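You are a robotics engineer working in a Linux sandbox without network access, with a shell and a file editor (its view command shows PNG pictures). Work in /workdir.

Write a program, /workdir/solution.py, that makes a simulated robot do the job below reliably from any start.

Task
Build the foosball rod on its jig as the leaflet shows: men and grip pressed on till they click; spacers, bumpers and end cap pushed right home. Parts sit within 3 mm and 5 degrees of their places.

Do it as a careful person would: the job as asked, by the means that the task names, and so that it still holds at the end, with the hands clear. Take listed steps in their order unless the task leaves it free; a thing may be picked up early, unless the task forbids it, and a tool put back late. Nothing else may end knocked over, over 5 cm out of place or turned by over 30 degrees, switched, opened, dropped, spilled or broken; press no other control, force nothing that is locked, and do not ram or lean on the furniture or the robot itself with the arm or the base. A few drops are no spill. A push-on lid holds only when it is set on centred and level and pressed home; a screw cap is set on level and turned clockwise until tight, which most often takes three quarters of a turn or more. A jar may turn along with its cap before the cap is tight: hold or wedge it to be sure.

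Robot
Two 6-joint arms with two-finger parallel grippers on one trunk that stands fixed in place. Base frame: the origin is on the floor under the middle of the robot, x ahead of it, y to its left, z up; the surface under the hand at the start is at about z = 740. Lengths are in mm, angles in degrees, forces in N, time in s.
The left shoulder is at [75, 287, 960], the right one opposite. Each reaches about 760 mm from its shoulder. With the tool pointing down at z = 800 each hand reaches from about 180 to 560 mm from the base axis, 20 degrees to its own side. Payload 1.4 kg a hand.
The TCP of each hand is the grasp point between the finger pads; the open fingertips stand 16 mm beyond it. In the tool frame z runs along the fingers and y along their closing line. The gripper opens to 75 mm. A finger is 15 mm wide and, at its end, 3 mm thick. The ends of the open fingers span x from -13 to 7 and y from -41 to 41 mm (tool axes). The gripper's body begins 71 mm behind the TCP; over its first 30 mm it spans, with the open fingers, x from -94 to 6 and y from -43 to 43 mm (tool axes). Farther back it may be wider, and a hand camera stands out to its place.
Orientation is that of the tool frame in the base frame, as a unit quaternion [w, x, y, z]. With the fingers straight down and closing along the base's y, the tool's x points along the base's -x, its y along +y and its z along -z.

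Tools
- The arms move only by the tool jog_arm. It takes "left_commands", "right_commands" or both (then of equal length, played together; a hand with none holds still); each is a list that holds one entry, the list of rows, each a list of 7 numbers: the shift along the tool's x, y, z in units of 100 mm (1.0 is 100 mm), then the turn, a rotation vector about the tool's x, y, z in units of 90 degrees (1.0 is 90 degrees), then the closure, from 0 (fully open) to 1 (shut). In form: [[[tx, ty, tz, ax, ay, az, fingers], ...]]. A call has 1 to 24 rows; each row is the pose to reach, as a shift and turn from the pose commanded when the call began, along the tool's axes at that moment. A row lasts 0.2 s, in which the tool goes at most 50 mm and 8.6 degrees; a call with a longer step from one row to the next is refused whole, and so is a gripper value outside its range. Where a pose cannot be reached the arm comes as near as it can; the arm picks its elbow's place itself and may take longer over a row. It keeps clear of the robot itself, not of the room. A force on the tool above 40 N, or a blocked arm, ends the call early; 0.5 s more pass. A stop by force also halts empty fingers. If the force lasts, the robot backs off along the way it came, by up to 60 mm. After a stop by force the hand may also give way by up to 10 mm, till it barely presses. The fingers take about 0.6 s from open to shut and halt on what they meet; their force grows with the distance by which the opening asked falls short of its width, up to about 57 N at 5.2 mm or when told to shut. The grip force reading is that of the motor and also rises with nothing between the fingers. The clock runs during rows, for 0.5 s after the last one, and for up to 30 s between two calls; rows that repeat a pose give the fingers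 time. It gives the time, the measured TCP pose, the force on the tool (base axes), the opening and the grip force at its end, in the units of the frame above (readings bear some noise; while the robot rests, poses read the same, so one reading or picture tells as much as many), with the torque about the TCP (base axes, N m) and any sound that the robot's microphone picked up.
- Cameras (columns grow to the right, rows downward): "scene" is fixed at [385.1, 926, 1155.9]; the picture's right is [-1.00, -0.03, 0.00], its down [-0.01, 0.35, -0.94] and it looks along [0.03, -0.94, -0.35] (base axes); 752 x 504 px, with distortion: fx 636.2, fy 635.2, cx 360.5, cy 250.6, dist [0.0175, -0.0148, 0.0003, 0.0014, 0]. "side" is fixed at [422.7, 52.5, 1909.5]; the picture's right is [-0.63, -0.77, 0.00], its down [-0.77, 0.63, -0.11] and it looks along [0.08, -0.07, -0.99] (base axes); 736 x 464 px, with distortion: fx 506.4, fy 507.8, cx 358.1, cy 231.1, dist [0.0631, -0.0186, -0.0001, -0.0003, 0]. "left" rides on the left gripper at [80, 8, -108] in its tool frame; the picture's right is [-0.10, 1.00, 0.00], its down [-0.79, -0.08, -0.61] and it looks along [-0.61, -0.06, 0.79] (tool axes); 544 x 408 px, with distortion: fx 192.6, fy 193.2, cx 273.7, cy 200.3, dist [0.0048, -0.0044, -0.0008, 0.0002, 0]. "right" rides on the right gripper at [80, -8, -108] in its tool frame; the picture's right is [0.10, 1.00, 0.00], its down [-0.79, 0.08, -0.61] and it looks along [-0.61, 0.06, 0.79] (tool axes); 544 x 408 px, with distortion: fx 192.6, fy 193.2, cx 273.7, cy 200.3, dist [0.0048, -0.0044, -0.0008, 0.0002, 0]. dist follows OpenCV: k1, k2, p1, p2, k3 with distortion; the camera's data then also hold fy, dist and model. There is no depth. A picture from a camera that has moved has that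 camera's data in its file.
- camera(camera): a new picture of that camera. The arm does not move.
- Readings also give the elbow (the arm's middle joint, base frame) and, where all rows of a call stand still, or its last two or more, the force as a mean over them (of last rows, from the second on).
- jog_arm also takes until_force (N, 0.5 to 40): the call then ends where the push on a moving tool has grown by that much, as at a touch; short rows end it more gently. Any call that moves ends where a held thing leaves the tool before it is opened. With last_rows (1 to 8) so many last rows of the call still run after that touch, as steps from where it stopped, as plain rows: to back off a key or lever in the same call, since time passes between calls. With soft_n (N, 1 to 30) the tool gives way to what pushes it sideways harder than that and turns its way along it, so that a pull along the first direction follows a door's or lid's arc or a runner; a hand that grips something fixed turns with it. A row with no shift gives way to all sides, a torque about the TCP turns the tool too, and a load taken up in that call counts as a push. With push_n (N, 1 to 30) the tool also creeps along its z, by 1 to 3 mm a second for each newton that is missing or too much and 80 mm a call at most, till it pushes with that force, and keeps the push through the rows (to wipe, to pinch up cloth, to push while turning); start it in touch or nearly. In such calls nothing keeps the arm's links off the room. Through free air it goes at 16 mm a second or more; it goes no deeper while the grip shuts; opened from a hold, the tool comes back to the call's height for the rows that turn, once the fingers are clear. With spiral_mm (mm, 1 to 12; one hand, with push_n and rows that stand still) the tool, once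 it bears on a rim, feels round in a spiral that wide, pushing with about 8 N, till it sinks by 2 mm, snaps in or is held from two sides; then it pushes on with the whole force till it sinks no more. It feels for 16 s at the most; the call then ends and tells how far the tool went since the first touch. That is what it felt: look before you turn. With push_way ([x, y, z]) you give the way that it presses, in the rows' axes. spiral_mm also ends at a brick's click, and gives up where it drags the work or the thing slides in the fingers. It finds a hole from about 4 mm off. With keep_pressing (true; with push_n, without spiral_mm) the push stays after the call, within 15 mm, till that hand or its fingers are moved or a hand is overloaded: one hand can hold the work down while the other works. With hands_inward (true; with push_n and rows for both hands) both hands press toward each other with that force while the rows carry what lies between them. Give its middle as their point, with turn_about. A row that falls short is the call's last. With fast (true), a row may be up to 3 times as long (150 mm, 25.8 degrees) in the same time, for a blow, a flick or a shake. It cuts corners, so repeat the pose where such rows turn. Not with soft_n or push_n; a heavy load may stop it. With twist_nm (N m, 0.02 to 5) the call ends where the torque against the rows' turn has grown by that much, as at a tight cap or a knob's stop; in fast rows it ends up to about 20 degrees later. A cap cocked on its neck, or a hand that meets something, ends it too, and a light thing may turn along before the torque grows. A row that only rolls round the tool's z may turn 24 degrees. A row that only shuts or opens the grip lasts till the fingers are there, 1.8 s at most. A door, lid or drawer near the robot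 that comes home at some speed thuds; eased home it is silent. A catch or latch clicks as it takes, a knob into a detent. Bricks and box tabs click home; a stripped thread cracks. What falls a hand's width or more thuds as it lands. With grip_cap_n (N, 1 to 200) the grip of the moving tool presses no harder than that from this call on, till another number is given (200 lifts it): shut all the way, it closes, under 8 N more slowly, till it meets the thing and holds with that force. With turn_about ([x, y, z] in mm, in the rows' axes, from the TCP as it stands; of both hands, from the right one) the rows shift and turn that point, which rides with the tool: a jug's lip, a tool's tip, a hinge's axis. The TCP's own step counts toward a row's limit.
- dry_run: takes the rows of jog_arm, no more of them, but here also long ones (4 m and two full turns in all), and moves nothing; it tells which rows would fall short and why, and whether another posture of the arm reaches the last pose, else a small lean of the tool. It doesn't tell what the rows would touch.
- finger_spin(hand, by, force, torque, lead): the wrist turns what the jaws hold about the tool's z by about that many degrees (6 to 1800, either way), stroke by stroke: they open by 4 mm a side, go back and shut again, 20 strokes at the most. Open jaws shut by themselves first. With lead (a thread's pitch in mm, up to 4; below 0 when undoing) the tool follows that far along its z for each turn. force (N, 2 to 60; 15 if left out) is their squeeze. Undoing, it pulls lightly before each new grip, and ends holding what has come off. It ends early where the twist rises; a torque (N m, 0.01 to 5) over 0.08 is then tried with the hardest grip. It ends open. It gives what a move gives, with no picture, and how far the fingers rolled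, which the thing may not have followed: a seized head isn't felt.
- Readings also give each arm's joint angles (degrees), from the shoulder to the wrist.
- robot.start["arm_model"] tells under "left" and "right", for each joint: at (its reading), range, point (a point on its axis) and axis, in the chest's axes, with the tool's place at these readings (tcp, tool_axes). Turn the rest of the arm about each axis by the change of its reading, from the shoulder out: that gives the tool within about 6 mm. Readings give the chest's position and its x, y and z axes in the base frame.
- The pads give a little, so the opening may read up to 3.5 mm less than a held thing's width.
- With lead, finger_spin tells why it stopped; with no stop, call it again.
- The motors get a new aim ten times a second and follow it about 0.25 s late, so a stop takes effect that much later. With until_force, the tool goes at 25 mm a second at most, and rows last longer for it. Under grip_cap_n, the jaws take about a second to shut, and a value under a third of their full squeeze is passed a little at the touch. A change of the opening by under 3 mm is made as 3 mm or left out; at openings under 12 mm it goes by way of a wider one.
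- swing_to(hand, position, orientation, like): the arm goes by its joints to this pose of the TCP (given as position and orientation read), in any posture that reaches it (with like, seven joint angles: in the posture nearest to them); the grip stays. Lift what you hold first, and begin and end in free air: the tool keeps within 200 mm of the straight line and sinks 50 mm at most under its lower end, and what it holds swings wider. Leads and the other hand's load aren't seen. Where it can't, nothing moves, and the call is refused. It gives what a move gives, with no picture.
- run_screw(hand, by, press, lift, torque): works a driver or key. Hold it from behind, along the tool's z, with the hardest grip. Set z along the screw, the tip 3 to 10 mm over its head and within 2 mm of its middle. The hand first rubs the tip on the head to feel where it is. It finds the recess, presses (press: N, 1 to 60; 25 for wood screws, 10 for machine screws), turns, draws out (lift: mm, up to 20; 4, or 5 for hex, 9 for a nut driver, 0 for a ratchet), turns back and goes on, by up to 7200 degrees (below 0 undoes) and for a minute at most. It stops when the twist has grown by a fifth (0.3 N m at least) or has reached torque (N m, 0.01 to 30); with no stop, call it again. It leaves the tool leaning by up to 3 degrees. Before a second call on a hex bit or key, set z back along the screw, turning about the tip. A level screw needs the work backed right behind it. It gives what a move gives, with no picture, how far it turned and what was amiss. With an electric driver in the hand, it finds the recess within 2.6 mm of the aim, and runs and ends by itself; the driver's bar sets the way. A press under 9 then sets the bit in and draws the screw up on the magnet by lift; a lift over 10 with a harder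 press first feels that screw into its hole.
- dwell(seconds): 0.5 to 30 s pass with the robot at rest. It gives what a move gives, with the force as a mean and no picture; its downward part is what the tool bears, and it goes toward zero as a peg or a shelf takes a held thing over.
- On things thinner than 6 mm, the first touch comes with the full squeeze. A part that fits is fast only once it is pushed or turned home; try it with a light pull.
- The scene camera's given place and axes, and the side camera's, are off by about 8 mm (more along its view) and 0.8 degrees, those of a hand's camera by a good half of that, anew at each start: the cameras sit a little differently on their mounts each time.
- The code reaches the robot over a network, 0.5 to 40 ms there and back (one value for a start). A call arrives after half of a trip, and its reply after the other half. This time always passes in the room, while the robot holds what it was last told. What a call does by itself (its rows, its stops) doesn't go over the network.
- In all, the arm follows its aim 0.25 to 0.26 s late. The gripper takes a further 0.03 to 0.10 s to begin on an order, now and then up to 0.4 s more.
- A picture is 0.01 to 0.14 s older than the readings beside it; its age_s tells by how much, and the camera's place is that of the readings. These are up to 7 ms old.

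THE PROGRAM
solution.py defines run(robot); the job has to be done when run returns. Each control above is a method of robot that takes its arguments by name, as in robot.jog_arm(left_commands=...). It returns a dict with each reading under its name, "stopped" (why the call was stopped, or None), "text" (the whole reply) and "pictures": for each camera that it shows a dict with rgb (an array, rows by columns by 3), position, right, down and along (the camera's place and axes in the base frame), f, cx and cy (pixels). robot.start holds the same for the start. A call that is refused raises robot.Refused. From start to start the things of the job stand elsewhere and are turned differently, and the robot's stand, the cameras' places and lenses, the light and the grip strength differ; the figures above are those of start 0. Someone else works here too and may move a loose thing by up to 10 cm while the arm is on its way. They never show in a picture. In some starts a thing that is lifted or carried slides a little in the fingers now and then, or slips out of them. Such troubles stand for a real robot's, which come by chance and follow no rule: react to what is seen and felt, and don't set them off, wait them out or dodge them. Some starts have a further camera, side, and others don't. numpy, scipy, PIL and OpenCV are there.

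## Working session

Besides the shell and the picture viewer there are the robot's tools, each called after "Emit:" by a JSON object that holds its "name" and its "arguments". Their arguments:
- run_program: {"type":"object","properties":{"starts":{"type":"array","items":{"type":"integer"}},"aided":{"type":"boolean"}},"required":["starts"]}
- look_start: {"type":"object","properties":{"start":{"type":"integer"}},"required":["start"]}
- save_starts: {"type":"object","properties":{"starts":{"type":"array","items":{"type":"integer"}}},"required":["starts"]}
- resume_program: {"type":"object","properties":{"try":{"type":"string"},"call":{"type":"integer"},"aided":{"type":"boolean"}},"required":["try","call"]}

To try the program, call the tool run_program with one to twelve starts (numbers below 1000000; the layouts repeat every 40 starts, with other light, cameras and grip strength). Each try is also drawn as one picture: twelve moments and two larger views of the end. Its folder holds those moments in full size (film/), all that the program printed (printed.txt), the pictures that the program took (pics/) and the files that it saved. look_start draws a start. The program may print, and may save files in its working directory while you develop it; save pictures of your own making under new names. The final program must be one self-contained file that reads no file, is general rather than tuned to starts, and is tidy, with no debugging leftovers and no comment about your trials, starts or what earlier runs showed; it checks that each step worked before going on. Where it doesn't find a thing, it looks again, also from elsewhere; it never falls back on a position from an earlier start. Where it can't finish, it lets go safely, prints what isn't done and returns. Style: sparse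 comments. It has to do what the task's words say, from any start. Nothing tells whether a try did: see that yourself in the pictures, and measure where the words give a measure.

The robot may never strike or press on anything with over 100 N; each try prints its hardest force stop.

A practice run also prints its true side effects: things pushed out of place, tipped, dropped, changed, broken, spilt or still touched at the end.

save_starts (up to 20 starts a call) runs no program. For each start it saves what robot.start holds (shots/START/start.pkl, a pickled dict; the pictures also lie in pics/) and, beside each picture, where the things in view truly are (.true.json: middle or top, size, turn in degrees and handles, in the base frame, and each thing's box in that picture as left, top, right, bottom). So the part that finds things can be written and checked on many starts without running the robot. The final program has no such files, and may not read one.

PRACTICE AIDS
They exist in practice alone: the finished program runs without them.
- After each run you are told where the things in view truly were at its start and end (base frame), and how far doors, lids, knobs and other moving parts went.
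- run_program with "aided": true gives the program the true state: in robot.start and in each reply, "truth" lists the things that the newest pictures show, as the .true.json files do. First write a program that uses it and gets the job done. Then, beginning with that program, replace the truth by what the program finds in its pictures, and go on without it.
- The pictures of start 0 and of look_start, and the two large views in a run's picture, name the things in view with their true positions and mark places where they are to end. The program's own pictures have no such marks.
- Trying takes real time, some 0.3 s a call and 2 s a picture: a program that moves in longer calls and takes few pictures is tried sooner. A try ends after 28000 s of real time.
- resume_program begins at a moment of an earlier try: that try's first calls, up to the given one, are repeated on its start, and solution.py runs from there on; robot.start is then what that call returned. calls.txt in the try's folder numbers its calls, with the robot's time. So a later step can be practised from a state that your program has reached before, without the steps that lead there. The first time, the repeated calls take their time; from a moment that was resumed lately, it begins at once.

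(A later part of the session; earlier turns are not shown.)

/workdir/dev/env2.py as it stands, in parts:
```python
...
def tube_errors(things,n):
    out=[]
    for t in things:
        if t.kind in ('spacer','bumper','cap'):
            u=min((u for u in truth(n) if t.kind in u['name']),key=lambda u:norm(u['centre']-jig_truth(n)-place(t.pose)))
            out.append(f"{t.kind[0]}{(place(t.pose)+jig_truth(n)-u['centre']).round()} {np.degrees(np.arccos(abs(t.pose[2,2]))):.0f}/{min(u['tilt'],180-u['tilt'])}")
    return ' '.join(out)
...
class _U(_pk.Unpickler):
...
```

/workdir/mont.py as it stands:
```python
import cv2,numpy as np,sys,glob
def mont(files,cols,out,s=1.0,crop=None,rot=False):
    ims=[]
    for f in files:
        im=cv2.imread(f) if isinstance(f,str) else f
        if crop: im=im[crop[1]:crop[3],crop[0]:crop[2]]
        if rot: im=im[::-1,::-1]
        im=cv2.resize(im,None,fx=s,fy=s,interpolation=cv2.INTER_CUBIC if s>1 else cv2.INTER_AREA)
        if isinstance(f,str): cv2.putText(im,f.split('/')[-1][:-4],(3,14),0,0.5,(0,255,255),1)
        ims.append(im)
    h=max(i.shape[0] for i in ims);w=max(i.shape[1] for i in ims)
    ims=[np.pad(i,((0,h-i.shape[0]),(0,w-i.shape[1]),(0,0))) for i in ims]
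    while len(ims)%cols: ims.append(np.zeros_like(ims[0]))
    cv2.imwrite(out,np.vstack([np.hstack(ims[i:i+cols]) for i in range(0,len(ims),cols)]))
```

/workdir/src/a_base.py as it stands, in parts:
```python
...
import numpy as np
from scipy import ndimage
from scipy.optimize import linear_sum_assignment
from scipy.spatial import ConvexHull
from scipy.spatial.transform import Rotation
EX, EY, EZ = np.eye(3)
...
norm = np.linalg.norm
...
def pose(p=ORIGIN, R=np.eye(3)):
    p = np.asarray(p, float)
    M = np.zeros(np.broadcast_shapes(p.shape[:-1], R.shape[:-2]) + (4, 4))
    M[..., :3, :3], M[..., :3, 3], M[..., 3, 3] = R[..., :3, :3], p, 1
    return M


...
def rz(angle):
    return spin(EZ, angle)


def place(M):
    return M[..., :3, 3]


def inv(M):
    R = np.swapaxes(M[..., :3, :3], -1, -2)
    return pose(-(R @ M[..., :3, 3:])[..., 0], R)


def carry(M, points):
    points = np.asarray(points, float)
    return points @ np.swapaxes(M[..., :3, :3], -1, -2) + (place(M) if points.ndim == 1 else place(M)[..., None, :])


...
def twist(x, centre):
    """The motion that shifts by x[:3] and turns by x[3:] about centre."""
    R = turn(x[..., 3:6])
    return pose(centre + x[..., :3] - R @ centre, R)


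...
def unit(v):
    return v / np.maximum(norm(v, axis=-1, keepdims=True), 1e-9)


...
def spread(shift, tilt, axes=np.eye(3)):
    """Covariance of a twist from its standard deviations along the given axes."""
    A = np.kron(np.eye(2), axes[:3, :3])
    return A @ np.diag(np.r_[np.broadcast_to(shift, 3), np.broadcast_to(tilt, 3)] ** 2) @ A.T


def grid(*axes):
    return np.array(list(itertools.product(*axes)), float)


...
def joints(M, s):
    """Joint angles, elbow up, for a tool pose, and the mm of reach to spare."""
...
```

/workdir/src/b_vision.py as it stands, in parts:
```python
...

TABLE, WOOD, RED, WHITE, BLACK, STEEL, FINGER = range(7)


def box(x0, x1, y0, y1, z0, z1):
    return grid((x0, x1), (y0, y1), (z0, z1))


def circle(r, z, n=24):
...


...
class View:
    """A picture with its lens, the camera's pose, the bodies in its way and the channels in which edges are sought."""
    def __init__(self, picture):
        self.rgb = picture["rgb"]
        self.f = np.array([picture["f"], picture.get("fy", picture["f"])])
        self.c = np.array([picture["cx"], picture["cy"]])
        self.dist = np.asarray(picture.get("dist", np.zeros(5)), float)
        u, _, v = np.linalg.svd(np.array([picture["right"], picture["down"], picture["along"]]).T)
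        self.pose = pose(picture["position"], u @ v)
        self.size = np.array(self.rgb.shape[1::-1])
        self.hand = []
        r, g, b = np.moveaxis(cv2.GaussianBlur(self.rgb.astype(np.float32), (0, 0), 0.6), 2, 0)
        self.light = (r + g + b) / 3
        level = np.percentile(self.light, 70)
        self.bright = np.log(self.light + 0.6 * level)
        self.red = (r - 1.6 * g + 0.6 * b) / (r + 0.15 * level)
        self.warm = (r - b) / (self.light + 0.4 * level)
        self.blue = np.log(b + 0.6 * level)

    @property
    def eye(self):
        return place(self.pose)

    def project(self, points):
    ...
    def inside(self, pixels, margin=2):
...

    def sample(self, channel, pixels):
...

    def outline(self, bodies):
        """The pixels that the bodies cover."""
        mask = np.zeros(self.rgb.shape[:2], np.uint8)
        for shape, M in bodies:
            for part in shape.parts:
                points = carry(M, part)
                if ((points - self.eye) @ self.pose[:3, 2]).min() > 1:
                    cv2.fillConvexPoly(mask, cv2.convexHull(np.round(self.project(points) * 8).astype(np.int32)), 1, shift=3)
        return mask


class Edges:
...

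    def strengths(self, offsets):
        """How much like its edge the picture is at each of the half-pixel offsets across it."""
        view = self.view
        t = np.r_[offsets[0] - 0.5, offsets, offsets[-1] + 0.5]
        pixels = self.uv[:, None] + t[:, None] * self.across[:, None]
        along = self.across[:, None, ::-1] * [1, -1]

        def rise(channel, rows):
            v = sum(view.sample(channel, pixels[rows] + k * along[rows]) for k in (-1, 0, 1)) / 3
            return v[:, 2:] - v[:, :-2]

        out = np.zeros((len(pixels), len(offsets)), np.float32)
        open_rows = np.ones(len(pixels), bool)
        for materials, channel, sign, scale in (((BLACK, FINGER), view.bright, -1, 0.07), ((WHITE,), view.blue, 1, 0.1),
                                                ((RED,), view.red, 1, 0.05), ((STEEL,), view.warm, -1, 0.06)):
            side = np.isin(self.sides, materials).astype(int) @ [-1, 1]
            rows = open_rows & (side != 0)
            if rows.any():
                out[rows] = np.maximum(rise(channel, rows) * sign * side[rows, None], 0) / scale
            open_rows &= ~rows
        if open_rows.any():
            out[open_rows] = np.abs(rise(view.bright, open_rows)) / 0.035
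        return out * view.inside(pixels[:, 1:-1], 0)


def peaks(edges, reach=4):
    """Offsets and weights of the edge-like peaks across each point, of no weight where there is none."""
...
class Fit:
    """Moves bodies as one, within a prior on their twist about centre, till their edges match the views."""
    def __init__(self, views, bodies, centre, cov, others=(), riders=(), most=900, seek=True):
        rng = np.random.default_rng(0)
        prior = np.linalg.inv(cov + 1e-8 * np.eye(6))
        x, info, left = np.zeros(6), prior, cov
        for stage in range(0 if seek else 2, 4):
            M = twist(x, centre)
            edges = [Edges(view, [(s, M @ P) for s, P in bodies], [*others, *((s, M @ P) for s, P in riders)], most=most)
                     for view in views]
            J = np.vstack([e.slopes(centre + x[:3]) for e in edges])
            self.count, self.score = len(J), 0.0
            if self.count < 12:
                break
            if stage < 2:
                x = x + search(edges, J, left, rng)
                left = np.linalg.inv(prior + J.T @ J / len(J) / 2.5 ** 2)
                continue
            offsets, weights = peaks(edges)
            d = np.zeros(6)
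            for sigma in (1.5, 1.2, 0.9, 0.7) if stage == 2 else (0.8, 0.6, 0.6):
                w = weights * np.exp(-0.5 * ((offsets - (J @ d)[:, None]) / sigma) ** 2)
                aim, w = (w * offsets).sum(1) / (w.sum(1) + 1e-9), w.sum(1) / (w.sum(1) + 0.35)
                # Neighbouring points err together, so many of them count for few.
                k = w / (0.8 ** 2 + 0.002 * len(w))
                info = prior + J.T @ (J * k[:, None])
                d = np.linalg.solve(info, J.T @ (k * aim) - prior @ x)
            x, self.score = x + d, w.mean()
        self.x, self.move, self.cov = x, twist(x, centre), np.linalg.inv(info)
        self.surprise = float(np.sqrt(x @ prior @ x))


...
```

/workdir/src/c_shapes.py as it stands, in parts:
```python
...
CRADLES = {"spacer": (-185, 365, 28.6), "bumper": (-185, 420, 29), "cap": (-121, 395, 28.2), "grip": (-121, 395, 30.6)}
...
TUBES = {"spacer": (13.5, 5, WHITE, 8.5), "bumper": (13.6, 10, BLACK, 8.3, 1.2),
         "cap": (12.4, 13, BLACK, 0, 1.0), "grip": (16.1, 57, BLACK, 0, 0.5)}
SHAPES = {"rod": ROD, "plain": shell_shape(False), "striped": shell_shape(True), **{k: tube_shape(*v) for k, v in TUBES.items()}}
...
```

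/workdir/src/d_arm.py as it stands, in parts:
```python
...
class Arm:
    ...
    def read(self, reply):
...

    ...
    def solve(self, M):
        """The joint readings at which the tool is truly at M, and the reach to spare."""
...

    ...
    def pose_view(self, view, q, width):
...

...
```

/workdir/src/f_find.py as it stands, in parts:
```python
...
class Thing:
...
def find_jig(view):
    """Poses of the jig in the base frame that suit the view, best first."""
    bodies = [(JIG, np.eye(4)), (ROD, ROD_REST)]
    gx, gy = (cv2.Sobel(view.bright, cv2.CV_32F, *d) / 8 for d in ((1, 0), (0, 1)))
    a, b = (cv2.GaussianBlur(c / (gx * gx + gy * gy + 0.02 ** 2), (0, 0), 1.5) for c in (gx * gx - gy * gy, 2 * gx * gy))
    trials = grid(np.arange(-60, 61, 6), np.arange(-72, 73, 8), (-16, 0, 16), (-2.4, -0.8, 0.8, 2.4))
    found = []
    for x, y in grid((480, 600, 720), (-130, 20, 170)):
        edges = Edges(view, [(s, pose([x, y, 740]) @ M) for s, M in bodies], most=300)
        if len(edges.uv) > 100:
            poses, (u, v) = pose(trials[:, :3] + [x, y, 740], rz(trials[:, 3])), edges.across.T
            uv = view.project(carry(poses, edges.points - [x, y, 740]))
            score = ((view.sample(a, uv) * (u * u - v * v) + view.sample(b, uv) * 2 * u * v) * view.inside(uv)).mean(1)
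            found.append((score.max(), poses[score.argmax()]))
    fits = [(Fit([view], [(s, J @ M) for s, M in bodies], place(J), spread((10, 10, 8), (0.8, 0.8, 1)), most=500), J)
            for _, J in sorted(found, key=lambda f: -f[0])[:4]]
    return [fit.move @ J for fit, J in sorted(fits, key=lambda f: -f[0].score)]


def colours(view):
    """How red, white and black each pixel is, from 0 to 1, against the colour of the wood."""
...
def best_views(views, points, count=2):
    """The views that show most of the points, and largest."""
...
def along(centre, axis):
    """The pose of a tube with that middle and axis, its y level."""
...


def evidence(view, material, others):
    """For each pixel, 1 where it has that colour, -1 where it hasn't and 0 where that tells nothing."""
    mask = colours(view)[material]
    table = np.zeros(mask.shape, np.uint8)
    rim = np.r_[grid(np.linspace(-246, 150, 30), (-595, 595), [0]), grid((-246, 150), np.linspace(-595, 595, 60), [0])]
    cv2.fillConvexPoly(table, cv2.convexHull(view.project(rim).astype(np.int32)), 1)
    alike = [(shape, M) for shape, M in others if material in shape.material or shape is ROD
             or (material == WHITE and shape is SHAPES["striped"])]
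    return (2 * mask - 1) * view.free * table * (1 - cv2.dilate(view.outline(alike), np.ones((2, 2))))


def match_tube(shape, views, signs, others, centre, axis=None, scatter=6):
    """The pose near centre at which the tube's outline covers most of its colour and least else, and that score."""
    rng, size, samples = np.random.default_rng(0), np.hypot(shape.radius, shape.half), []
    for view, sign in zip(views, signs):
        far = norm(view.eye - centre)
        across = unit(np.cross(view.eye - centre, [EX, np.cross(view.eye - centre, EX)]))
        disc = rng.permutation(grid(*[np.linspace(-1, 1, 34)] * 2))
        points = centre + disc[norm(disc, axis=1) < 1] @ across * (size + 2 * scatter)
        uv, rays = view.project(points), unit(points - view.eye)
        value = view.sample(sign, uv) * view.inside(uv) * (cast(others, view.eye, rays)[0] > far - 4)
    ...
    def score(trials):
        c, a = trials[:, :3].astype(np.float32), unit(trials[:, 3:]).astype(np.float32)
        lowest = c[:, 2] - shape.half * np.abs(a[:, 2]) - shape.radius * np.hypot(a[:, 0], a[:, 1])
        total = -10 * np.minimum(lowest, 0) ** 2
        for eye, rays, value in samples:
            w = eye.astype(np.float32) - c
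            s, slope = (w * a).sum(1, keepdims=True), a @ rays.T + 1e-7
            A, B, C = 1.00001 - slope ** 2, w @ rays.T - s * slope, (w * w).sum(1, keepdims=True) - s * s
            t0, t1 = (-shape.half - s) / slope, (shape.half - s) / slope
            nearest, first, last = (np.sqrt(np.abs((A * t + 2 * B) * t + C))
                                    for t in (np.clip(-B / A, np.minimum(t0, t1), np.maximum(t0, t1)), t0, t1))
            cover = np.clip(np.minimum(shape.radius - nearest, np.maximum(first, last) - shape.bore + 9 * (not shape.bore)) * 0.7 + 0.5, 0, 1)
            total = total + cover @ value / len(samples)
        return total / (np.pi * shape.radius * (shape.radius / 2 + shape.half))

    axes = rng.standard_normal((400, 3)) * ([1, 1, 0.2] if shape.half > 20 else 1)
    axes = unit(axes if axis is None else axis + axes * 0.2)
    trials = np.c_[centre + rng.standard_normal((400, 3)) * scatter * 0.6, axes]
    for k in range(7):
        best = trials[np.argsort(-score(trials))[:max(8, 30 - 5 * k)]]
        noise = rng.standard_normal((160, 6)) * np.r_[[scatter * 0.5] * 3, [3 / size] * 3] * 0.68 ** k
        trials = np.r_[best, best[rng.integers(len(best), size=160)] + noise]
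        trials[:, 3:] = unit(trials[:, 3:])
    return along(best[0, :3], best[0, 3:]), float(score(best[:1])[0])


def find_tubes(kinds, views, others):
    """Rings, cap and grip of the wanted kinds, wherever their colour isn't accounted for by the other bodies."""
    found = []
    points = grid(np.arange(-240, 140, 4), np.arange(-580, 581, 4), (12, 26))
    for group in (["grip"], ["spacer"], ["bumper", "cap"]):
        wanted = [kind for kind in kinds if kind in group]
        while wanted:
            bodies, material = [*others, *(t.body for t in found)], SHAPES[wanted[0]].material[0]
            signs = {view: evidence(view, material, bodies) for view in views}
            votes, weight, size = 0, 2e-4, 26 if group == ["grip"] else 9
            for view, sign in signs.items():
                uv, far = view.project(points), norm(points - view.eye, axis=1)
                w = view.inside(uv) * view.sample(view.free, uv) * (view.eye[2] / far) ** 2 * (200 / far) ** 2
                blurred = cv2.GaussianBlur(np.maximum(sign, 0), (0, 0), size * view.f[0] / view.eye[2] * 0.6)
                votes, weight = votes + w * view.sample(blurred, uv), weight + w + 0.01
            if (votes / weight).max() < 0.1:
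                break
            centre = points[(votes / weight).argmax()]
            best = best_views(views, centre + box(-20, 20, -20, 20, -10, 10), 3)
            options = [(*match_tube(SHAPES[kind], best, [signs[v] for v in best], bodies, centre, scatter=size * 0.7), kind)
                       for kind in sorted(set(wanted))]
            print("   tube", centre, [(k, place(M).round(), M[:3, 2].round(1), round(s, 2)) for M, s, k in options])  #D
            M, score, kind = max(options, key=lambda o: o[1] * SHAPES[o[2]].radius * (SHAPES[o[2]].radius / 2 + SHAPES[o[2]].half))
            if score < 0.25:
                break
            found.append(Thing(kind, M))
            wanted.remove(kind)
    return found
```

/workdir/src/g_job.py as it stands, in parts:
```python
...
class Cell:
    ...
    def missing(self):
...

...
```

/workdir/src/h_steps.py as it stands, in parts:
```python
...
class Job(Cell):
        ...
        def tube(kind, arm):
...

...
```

View /workdir/v/a.png

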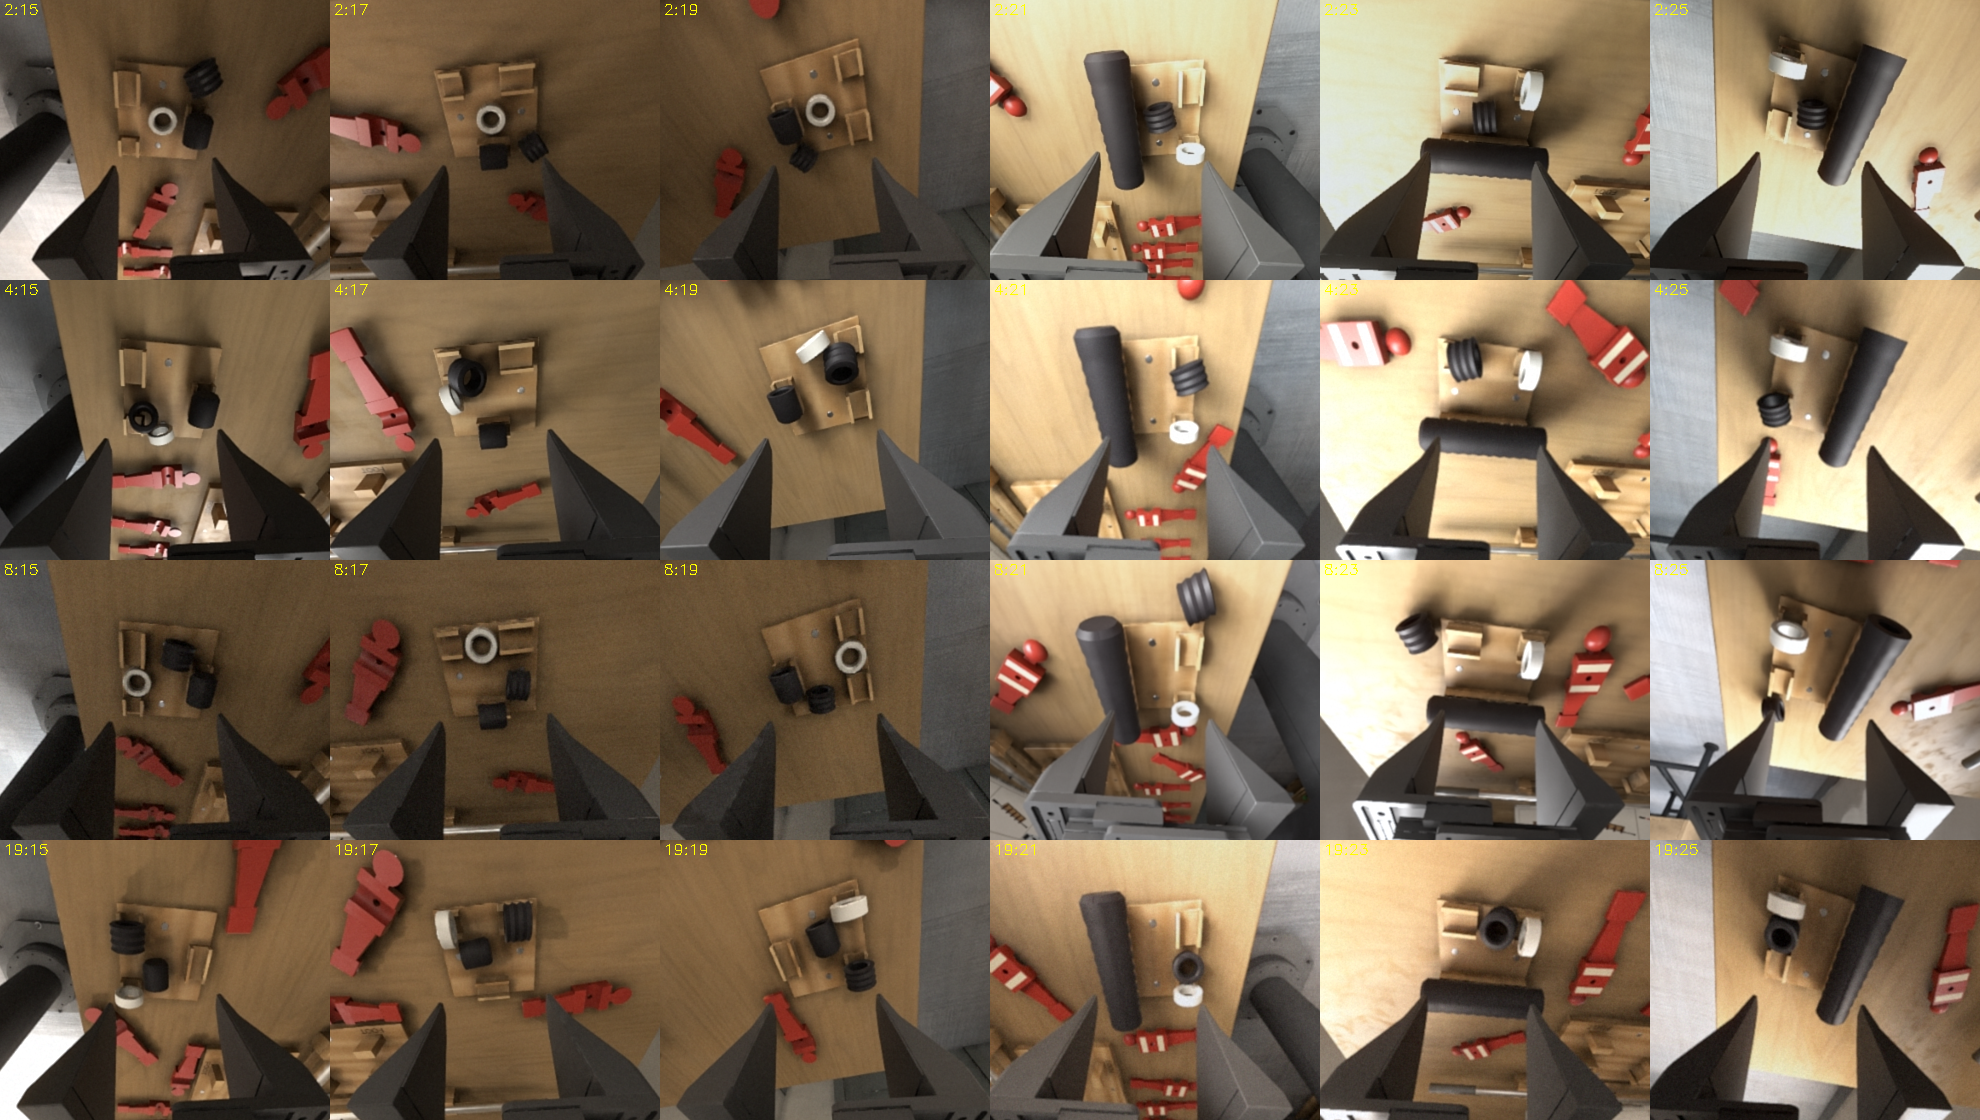

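```bash
cd /workdir; cat >> dev/env2.py <<'E'
def load_run(name):
    out=[]
    with open(f'/workdir/runs/{name}/log.pkl','rb') as f:
        while True:
            try: out.append(pickle.load(f))
            except EOFError: return out
def restore_run(name,n): return _U(open(f'/workdir/runs/{name}/cp{n}.pkl','rb')).load()
def view_at(log,job,k):
    """posed view of call k, using the arm model in job"""
    name,kw,r=log[k]; arm=[a for a in job.arms if a.name==kw['camera']][0]
    v=View(r['pictures'][arm.name]); q=joints(v.pose@inv(arm.told_mount),arm.s)[0]
    m=k
    while log[m][0]=='camera' : m-=1
    arm.pose_view(v,q,log[m][2][arm.name+'_gripper_width']); return v
def views018(n):
    name=f'018_start{n}'; log=load_run(name)
    job=restore_run(name,13); far=[view_at(log,job,k) for k in (3,5,7,9,11,13)]
    near=[view_at(log,restore_run(name,k),k) for k in (15,17,19,21,23,25)]
    return job,far,near
S018=(2,4,8,19,21,27,29,36)
E
cat > dev/a2.py <<'E'
exec(open('/workdir/dev/env2.py').read())
ims=[]
for n in map(int,sys.argv[1:]):
    job,far,near=views018(n)
    for v in near:
        m=colours(v); im=np.dstack([m[WHITE],m[BLACK],m[RED]])*v.free[...,None]
        im=(im*255).astype(np.uint8)[20:300,110:440].copy()
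        ims.append(im)
mont(ims,6,'/workdir/v/a.png',0.7)
E
python3 dev/a2.py 2 4 8 19 21 27 29 36
```

```text
(no output)
```

View /workdir/v/a.png

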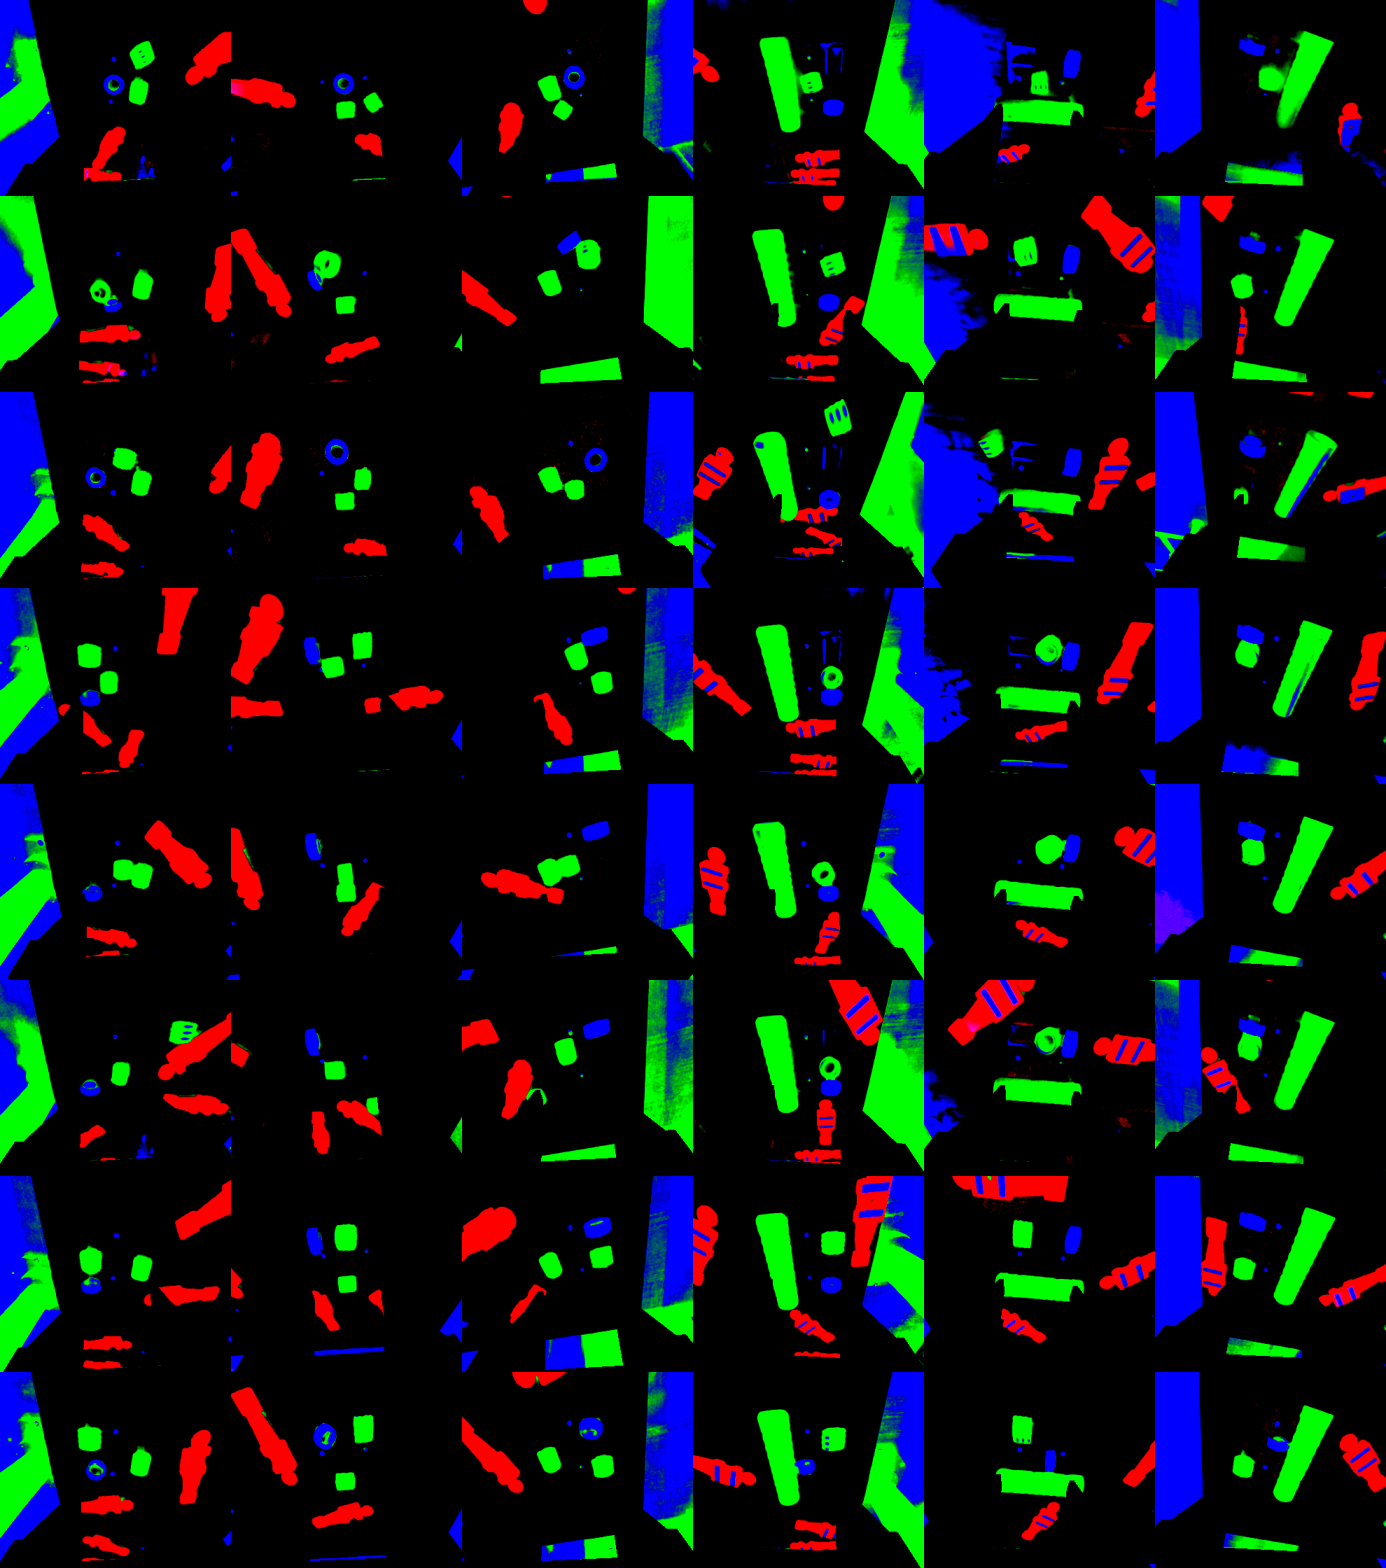

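```bash
cd /workdir; python3 - <<'E'
import re
p='src/b_vision.py'; s=open(p).read()
s=s.replace('''    def strengths(self, offsets):''','''    def swells(self):
        """Pixels that each point moves when the thing of each contrast looks a pixel fatter than it is."""
        side = np.stack([np.isin(self.sides, materials).astype(int) @ [1, -1] for materials in CONTRASTS], 1)
        return side * (np.cumsum(side != 0, 1) == 1)

    def strengths(self, offsets):''')
s=s.replace('''        open_rows = np.ones(len(pixels), bool)
        for materials, channel, sign, scale in (((BLACK, FINGER), view.bright, -1, 0.07), ((WHITE,), view.blue, 1, 0.1),
                                                ((RED,), view.red, 1, 0.05), ((STEEL,), view.warm, -1, 0.06)):
            side = np.isin(self.sides, materials).astype(int) @ [-1, 1]
            rows = open_rows & (side != 0)
            if rows.any():
                out[rows] = np.maximum(rise(channel, rows) * sign * side[rows, None], 0) / scale
            open_rows &= ~rows
        if open_rows.any():
            out[open_rows] = np.abs(rise(view.bright, open_rows)) / 0.035
''','''        sides = self.swells()
        for side, channel, scale in zip(sides.T, (view.bright, view.blue, view.red, view.warm), (0.07, -0.1, -0.05, 0.06)):
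            rows = side != 0
            if rows.any():
                out[rows] = np.maximum(rise(channel, rows) * side[rows, None] / scale, 0)
        rows = ~sides.any(1)
        if rows.any():
            out[rows] = np.abs(rise(view.bright, rows)) / 0.035
''')
s=s.replace('''TABLE, WOOD, RED, WHITE, BLACK, STEEL, FINGER = range(7)
''','''TABLE, WOOD, RED, WHITE, BLACK, STEEL, FINGER = range(7)
CONTRASTS = (BLACK, FINGER), (WHITE,), (RED,), (STEEL,)
SWELL = np.array([0.4, 0.4, 0.3, 1.0])  # pixels by which blur and sheen may shift such edges
''')
old=s[s.index("            offsets, weights = peaks(edges)"):s.index("        self.x, self.move")]
new='''            offsets, weights = peaks(edges)
            J, d = np.c_[J, np.vstack([e.swells() for e in edges])], np.r_[np.zeros(6), swell]
            for sigma in (1.5, 1.2, 0.9, 0.7) if stage == 2 else (0.8, 0.6, 0.6):
                w = weights * np.exp(-0.5 * ((offsets - (J @ d)[:, None]) / sigma) ** 2)
                aim, w = (w * offsets).sum(1) / (w.sum(1) + 1e-9), w.sum(1) / (w.sum(1) + 0.35)
                # Neighbouring points err together, so many of them count for few.
                k = w / (0.8 ** 2 + 0.002 * len(w))
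                info = block_diag(prior, np.diag(SWELL ** -2)) + J.T @ (J * k[:, None])
                d = np.linalg.solve(info, J.T @ (k * aim) - np.r_[prior @ x, np.zeros(4)])
            x, swell, self.score = x + d[:6], d[6:], w.mean()
'''
s=s.replace(old,new)
s=s.replace("x, info, left = np.zeros(6), prior, cov","x, swell, info, left = np.zeros(6), np.zeros(4), prior, cov")
s=s.replace("self.x, self.move, self.cov = x, twist(x, centre), np.linalg.inv(info)","self.x, self.move, self.cov = x, twist(x, centre), np.linalg.inv(info)[:6, :6]\n        self.swell = swell  #D")
open(p,'w').write(s)
p='src/a_base.py'; s=open(p).read()
s=s.replace("from scipy import ndimage\n","from scipy import ndimage\nfrom scipy.linalg import block_diag\n")
open(p,'w').write(s)

p='src/f_find.py'; s=open(p).read()
s=s.replace('''    return (2 * mask - 1) * view.free * table * (1 - cv2.dilate(view.outline(alike), np.ones((2, 2))))
''','''    telling = view.free * table * (1 - cv2.dilate(view.outline(alike), np.ones((2, 2))))
    if material == WHITE:
        size = int(30 * view.f[0] / view.eye[2])
        glare = cv2.blur(mask * telling, (2 * size,) * 2) / (cv2.blur(telling, (2 * size,) * 2) + 0.1) > 0.33
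        telling = telling * (1 - cv2.dilate(glare.astype(np.uint8), np.ones((size, size))))
    return (2 * mask - 1) * telling
''')
s=s[:s.index("def find_tubes")]+'''def find_tubes(kinds, views, others):
    """Rings, cap and grip of the wanted kinds, wherever their colour isn't accounted for by the other bodies."""
    found = []
    for group in (["grip"], ["spacer"], ["bumper", "cap"]):
        wanted, blobs = [kind for kind in kinds if kind in group], []
        points, size = grid(np.arange(-240, 140, 4), np.arange(-580, 581, 4), (12, 26, 44)), 26 if group == ["grip"] else 9
        for _ in range(len(wanted) + 2):
            if len(blobs) == len(wanted):
                break
            bodies = [*others, *(t.body for t in found), *(max(blob.values(), key=lambda o: o[0])[1].body for blob in blobs)]
            signs = {view: evidence(view, SHAPES[group[0]].material[0], bodies) for view in views}
            votes, weight = 0, 2e-4
            for view, sign in signs.items():
                uv, far = view.project(points), norm(points - view.eye, axis=1)
                w = view.inside(uv) * view.sample(view.free, uv) * (view.eye[2] / far) ** 2 * (200 / far) ** 2
                blurred = cv2.GaussianBlur(np.maximum(sign, 0), (0, 0), size * view.f[0] / view.eye[2] * 0.6)
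                votes, weight = votes + w * view.sample(blurred, uv), weight + w + 0.01
            if (votes / weight).max() < 0.08:
                break
            centre = points[(votes / weight).argmax()]
            best, blob = best_views(views, centre + box(-20, 20, -20, 20, -10, 10), 3), {}
            for kind in set(wanted):
                shape = SHAPES[kind]
                M, area = match_tube(shape, best, [signs[v] for v in best], bodies, centre, scatter=size * 0.7)
                fit = Fit(best, [(shape, M)], place(M), spread(1.5, 6), bodies, most=300, seek=False)
                blob[kind] = area * (0.5 + fit.score), Thing(kind, fit.move @ M)
                print(f"   tube {centre} {kind} {place(fit.move @ M).round()} {(fit.move @ M)[:3, 2].round(2)} area {area:.0f} fit {fit.score:.2f} {fit.count}")  #D
            if max(worth for worth, _ in blob.values()) > 120:
                blobs.append(blob)
            points = points[norm((points - centre)[:, :2], axis=1) > 12]
        if blobs:
            worth = np.array([[blob[kind][0] for kind in wanted] for blob in blobs])
            found += [blobs[i][wanted[j]][1] for i, j in zip(*linear_sum_assignment(-worth))]
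    return found
'''
s=s.replace("        return total / (np.pi * shape.radius * (shape.radius / 2 + shape.half))\n","        return total\n")
s=s.replace("and that score.","and that area in mm².")
s=s.replace("mm².","square mm.")
open(p,'w').write(s)
E
cat > dev/a3.py <<'E'
exec(open('/workdir/dev/env2.py').read())
mode=sys.argv[1]
_p=print
for n in map(int,sys.argv[2:] or S018):
    job,far,near=views018(n)
    job.things=[t for t in job.things if t.kind not in TUBES]
    t0=time.time()
    print=_p if 'v' in mode else (lambda *a,**k:None)
    ts=find_tubes(job.missing(),far+near*('n' in mode),job.bodies())
    _p(n,len(ts),tube_errors(ts,n),[place(t.pose).round(1) for t in ts if t.kind=='grip'],f'{time.time()-t0:.1f}s')
E
python3 dev/a3.py nv 2 21 27; python3 dev/a3.py n
```

```text
   tube [-124. -392.   26.] grip [-120. -394.   30.] [ 0.01 -1.   -0.02] area 3021 fit 0.61 445
   tube [-188. -364.   26.] spacer [-185. -366.   30.] [-0.   -1.    0.04] area 317 fit 0.54 363
   tube [-152.  404.   12.] spacer [-152.  395.   10.] [-0.12  0.06  0.99] area 362 fit 0.63 305
   tube [-120.  396.   26.] cap [-121.  395.   28.] [ 0.01  1.   -0.03] area 543 fit 0.63 162
   tube [-120.  396.   26.] bumper [-120.  396.   26.] [-0.94 -0.02 -0.33] area 546 fit 0.53 310
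   tube [-128.  432.   26.] cap [-122.  435.   14.] [-0.33  0.01  0.95] area 392 fit 0.41 130
   tube [-128.  432.   26.] bumper [-123.  435.   18.] [ 0.56 -0.83  0.02] area 418 fit 0.59 225
   tube [-156. -396.   12.] cap [-153. -397.   17.] [ 0.85 -0.03  0.53] area 602 fit 0.26 157
   tube [-156. -396.   12.] bumper [-157. -398.   18.] [-0.19  0.98 -0.  ] area 608 fit 0.38 254
2 6 s[-0. -1.  1.] 88/90 s[-0. -0.  1.] 8/0 c[-0. -0.  0.] 89/90 b[ 0.  0. -0.] 89/90 b[ 0.  0. -0.] 90/90 [array([-120.4, -394.5,   30.2])] 1.8s
   tube [-120. -400.   26.] grip [-121. -395.   31.] [ 0.01 -1.   -0.04] area 3270 fit 0.62 424
   tube [-184. -364.   26.] spacer [-185. -365.   30.] [-0.    1.    0.01] area 410 fit 0.62 319
   tube [-184.  364.   44.] spacer [-185.  365.   29.] [-0. -1. -0.] area 264 fit 0.63 327
   tube [-124.  396.   26.] cap [-127.  395.   30.] [-0.6  -0.02 -0.8 ] area 769 fit 0.33 167
   tube [-124.  396.   26.] bumper [-125.  395.   30.] [0.43 0.   0.9 ] area 724 fit 0.39 217
   tube [-148.  396.   12.] cap [-143.  397.   19.] [-0.96 -0.04  0.28] area 414 fit 0.42 106
   tube [-148.  396.   12.] bumper [-145.  397.   18.] [-0.03  1.   -0.  ] area 450 fit 0.71 228
   tube [-184. -384.   26.] cap [-180. -388.   18.] [ 0.26 -0.66  0.7 ] area 563 fit 0.43 151
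   tube [-184. -384.   26.] bumper [-179. -389.   20.] [ 0.26 -0.61  0.75] area 608 fit 0.44 256
21 6 s[-0. -0.  1.] 89/90 s[-0.  0.  0.] 90/90 c[-6. -0.  2.] 37/90 b[-0.  1.  0.] 90/90 b[-0. -0. -1.] 41/43 [array([-120.7, -394.6,   30.9])] 1.8s
   tube [-120. -380.   26.] grip [-121. -394.   30.] [ 0.01 -1.   -0.02] area 3255 fit 0.71 403
   tube [-184. -364.   26.] spacer [-185. -365.   29.] [-0.01 -1.   -0.02] area 401 fit 0.62 326
   tube [-188.  364.   26.] spacer [-185.  365.   32.] [ 0.01  1.   -0.06] area 353 fit 0.63 334
   tube [-144.  380.   12.] cap [-144.  382.   17.] [0.07 1.   0.01] area 615 fit 0.67 170
   tube [-144.  380.   12.] bumper [-144.  383.   16.] [-0.97  0.1  -0.21] area 604 fit 0.58 291
   tube [-80. 436.  12.] cap [-76. 437.  17.] [-0.63  0.06  0.77] area 451 fit 0.42 133
   tube [-80. 436.  12.] bumper [-76. 439.  13.] [-0.03  1.   -0.07] area 485 fit 0.54 271
   tube [-184. -396.   12.] cap [-185. -386.   16.] [-0.   -0.16  0.99] area 476 fit 0.37 136
   tube [-184. -396.   12.] bumper [-184. -387.   18.] [ 0.08 -0.52  0.85] area 497 fit 0.31 246
27 6 s[ 0. -0.  0.] 89/90 s[ 0. -0.  3.] 86/90 c[-0.  0.  1.] 89/90 b[ 1.  1. -1.] 86/90 b[0. 1. 1.] 32/13 [array([-120.6, -394.4,   30.2])] 1.8s
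2 6 s[-0. -1.  1.] 88/90 s[-0. -0.  1.] 8/0 c[-0. -0.  0.] 89/90 b[ 0.  0. -0.] 89/90 b[ 0.  0. -0.] 90/90 [array([-120.4, -394.5,   30.2])] 1.9s
4 6 s[ 0. -1.  3.] 85/90 s[-0. -0.  3.] 86/90 c[-0. -0.  1.] 89/90 b[0. 1. 1.] 82/80 b[-0.  0. -0.] 34/37 [array([-120.3, -394.3,   30.3])] 1.8s
8 6 s[ 0. -0.  1.] 88/90 s[-0.  0.  0.] 2/0 c[-0. -0.  0.] 90/90 b[-1.  0. -1.] 90/90 b[ 0.  1. -1.] 90/90 [array([-120.3, -394.3,   30.8])] 1.8s
19 6 s[ 0. -0.  1.] 89/90 s[0. 0. 0.] 90/90 b[-0.  0.  1.] 89/90 c[-1. -0.  1.] 89/90 b[-2.  2.  2.] 80/13 [array([-120.5, -394.6,   30.7])] 1.8s
21 6 s[-0. -0.  1.] 89/90 s[-0.  0.  0.] 90/90 c[-6. -0.  2.] 37/90 b[-0.  1.  0.] 90/90 b[-0. -0. -1.] 41/43 [array([-120.7, -394.6,   30.9])] 1.9s
27 6 s[ 0. -0.  0.] 89/90 s[ 0. -0.  3.] 86/90 c[-0.  0.  1.] 89/90 b[ 1.  1. -1.] 86/90 b[0. 1. 1.] 32/13 [array([-120.6, -394.4,   30.2])] 1.9s
29 6 s[-0. -0. -0.] 90/90 s[-0.  0.  0.] 89/90 b[-0. -0.  0.] 76/76 b[-0.  0.  1.] 90/90 c[ 0. -1. -0.] 89/90 [array([-120.8, -394.5,   30.7])] 1.9s
36 6 s[0. 1. 0.] 89/90 s[-0. -0.  1.] 49/47 b[-0.  0.  1.] 89/90 b[-0.  0.  1.] 89/90 c[-0. -1.  0.] 90/90 [array([-120.7, -394.6,   30.9])] 1.9s
```

```bash
cd /workdir; python3 - <<'E'
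p='src/b_vision.py'; s=open(p).read()
s=s.replace('''        self.blue = np.log(b + 0.6 * level)
''','''        self.blue = np.log(b + 0.6 * level)
        gx, gy = (cv2.Sobel(self.bright, cv2.CV_32F, *d) / 8 for d in ((1, 0), (0, 1)))
        self.grain = [cv2.GaussianBlur(c / (gx * gx + gy * gy + 0.02 ** 2), (0, 0), 1.5) for c in (gx * gx - gy * gy, 2 * gx * gy)]
''')
s=s.replace('''    def outline(self, bodies):''','''    def lined_up(self, pixels, across):
        """From -1 to 1, how well the picture's lines at those pixels have the given normals."""
        u, v = np.moveaxis(across, -1, 0)
        a, b = (self.sample(channel, pixels) for channel in self.grain)
        return (a * (u * u - v * v) + b * 2 * u * v) * self.inside(pixels)

    def outline(self, bodies):''')
open(p,'w').write(s)

p='src/f_find.py'; s=open(p).read()
s=s.replace('''    gx, gy = (cv2.Sobel(view.bright, cv2.CV_32F, *d) / 8 for d in ((1, 0), (0, 1)))
    a, b = (cv2.GaussianBlur(c / (gx * gx + gy * gy + 0.02 ** 2), (0, 0), 1.5) for c in (gx * gx - gy * gy, 2 * gx * gy))
''','')
s=s.replace('''            poses, (u, v) = pose(trials[:, :3] + [x, y, 740], rz(trials[:, 3])), edges.across.T
            uv = view.project(carry(poses, edges.points - [x, y, 740]))
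            score = ((view.sample(a, uv) * (u * u - v * v) + view.sample(b, uv) * 2 * u * v) * view.inside(uv)).mean(1)
''','''            poses = pose(trials[:, :3] + [x, y, 740], rz(trials[:, 3]))
            score = view.lined_up(view.project(carry(poses, edges.points - [x, y, 740])), edges.across).mean(1)
''')
s=s.replace('''def match_tube(''','''def ribbing(view, poses):
    """Square mm of a bumper, at each pose, on which the picture's lines run round its axis as its ribs and bore do."""
    rings = (12.8, -4.5, 0), (12.8, 0, 0), (12.8, 4.5, 0), (8.5, -10, -1), (8.5, 10, 1)
    points = np.vstack([circle(r, z, 16) for r, z, _ in rings])
    normals = np.vstack([circle(1 - abs(face), face, 16) for _, _, face in rings])
    uv, ahead = (view.project(carry(poses @ rz(a), points)) for a in (0, 2))
    facing = (unit(carry(inv(poses), view.eye)[:, None] - points) * normals).sum(-1)
    return 18 * (np.clip(facing * 1.3 - 0.3, 0, 1) * view.lined_up(uv, unit(ahead - uv)[..., ::-1] * [1, -1])).sum(1)


def match_tube(''')
s=s.replace('''        return total

''','''        if shape is SHAPES["bumper"]:
            total = total + sum(ribbing(view, along(c, a)) for view in views) / len(views)
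        return total

''')
s=s[:s.index("def find_tubes")]+'''def at_rest(kind, M):
    """The pose of a loose tube, set level or upright where it nearly is, and down on what bears it."""
    shape, (x, y, z), axis = SHAPES[kind], place(M), M[:3, 2]
    axis = unit(axis * ([1, 1, 0] if abs(axis[2]) < 0.12 else EZ if abs(axis[2]) > 0.985 else 1))
    floor = 3.3 * (-198 < x < -110 and 350 < abs(y) < 440)
    levels = np.array([floor + shape.half * abs(axis[2]) + shape.radius * norm(axis[:2]), CRADLES[kind][2], z + 4])
    k = np.abs(levels - z).argmin()
    return along([x, y, levels[k] if k < 2 else z], axis)


def explain(kinds, centre, views, others):
    """For each kind, how well such a tube near centre accounts for the views, and that tube."""
    views, options = best_views(views, centre + box(-20, 20, -20, 20, -10, 10), 3), {}
    signs = [evidence(view, SHAPES[kinds[0]].material[0], others) for view in views]
    for kind in set(kinds):
        M, area = match_tube(SHAPES[kind], views, signs, others, centre, 18 if kind == "grip" else 6)
        fit = Fit(views, [(SHAPES[kind], M)], place(M), spread(1.5, 5), others, most=300, seek=False)
        options[kind] = area * (0.7 + fit.score / 2), Thing(kind, at_rest(kind, fit.move @ M))
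        print(f"   tube {centre} {kind} {place(fit.move @ M).round()} {(fit.move @ M)[:3, 2].round(2)} area {area:.0f} fit {fit.score:.2f} {fit.count}")  #D
    return options


def most_coloured(points, views, material, size, others):
    """The point round which the views show most of a colour that the bodies don't account for, or None."""
    votes, weight = 0, 2e-4
    for view in views:
        uv, far = view.project(points), norm(points - view.eye, axis=1)
        w = view.inside(uv) * view.sample(view.free, uv) * (view.eye[2] / far) ** 2 * (200 / far) ** 2
        blurred = cv2.GaussianBlur(np.maximum(evidence(view, material, others), 0), (0, 0), size * view.f[0] / view.eye[2])
        votes, weight = votes + w * view.sample(blurred, uv), weight + w + 0.01
    return points[(votes / weight).argmax()] if (votes / weight).max() > 0.08 else None


def find_tubes(kinds, views, others):
    """Rings, cap and grip of the wanted kinds, wherever their colour isn't accounted for by the other bodies."""
    def likeliest(blob):
        return max(blob.values(), key=lambda option: option[0])[1]

    found = []
    for group, size in ((["grip"], 16), (["spacer"], 5.5), (["bumper", "cap"], 5.5)):
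        wanted, blobs, bodies = [kind for kind in kinds if kind in group], [], [*others, *(t.body for t in found)]
        points = grid(np.arange(-240, 140, 4), np.arange(-580, 581, 4), (12, 26, 44))
        for _ in range(len(wanted) + 2):
            known = bodies + [likeliest(blob).body for blob in blobs]
            centre = most_coloured(points, views, TUBES[group[0]][2], size, known) if len(blobs) < len(wanted) else None
            if centre is None:
                break
            blob = explain(wanted, centre, views, known)
            blobs += [blob] * (max(worth for worth, _ in blob.values()) > 15 * size + 40)
            points = points[norm((points - centre)[:, :2], axis=1) > 12]
        for k in [*range(len(blobs))] * 2:
            centre, rest = place(likeliest(blobs[k]).pose), [likeliest(blob) for blob in blobs if blob is not blobs[k]]
            if any(norm(place(t.pose) - centre) < 45 for t in rest):
                blobs[k] = explain(wanted, centre, views, bodies + [t.body for t in rest])
        if blobs:
            worth = np.array([[blob[kind][0] for kind in wanted] for blob in blobs])
            found += [blobs[i][wanted[j]][1] for i, j in zip(*linear_sum_assignment(-worth))]
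    return found
'''
s=s.replace("def match_tube(shape, views, signs, others, centre, axis=None, scatter=6):","def match_tube(shape, views, signs, others, centre, scatter):")
s=s.replace('''    axes = rng.standard_normal((400, 3)) * ([1, 1, 0.2] if shape.half > 20 else 1)
    axes = unit(axes if axis is None else axis + axes * 0.2)
''','''    axes = unit(rng.standard_normal((400, 3)) * ([1, 1, 0.2] if shape.half > 20 else 1))
''')
open(p,'w').write(s)
E
python3 dev/a3.py nv 19 21 | grep -v 'spacer\|grip'; python3 dev/a3.py n;  python3 dev/a3.py f
```

```text
Traceback (most recent call last):
  File "/workdir/dev/a3.py", line 9, in <module>
    ts=find_tubes(job.missing(),far+near*('n' in mode),job.bodies())
  File "/workdir/src/f_find.py", line 232, in find_tubes
    centre = most_coloured(points, views, TUBES[group[0]][2], size, known) if len(blobs) < len(wanted) else None
             ~~~~~~~~~~~~~^^^^^^^^^^^^^^^^^^^^^^^^^^^^^^^^^^^^^^^^^^^^^^^^
  File "/workdir/src/f_find.py", line 215, in most_coloured
    w = view.inside(uv) * view.sample(view.free, uv) * (view.eye[2] / far) ** 2 * (200 / far) ** 2
                                      ^^^^^^^^^
AttributeError: 'View' object has no attribute 'free'
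Traceback (most recent call last):
  File "/workdir/dev/a3.py", line 9, in <module>
    ts=find_tubes(job.missing(),far+near*('n' in mode),job.bodies())
  File "/workdir/src/f_find.py", line 232, in find_tubes
    centre = most_coloured(points, views, TUBES[group[0]][2], size, known) if len(blobs) < len(wanted) else None
             ~~~~~~~~~~~~~^^^^^^^^^^^^^^^^^^^^^^^^^^^^^^^^^^^^^^^^^^^^^^^^
  File "/workdir/src/f_find.py", line 215, in most_coloured
    w = view.inside(uv) * view.sample(view.free, uv) * (view.eye[2] / far) ** 2 * (200 / far) ** 2
                                      ^^^^^^^^^
AttributeError: 'View' object has no attribute 'free'
Traceback (most recent call last):
  File "/workdir/dev/a3.py", line 9, in <module>
    ts=find_tubes(job.missing(),far+near*('n' in mode),job.bodies())
  File "/workdir/src/f_find.py", line 232, in find_tubes
    centre = most_coloured(points, views, TUBES[group[0]][2], size, known) if len(blobs) < len(wanted) else None
             ~~~~~~~~~~~~~^^^^^^^^^^^^^^^^^^^^^^^^^^^^^^^^^^^^^^^^^^^^^^^^
  File "/workdir/src/f_find.py", line 215, in most_coloured
    w = view.inside(uv) * view.sample(view.free, uv) * (view.eye[2] / far) ** 2 * (200 / far) ** 2
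                                      ^^^^^^^^^
AttributeError: 'View' object has no attribute 'free'
```

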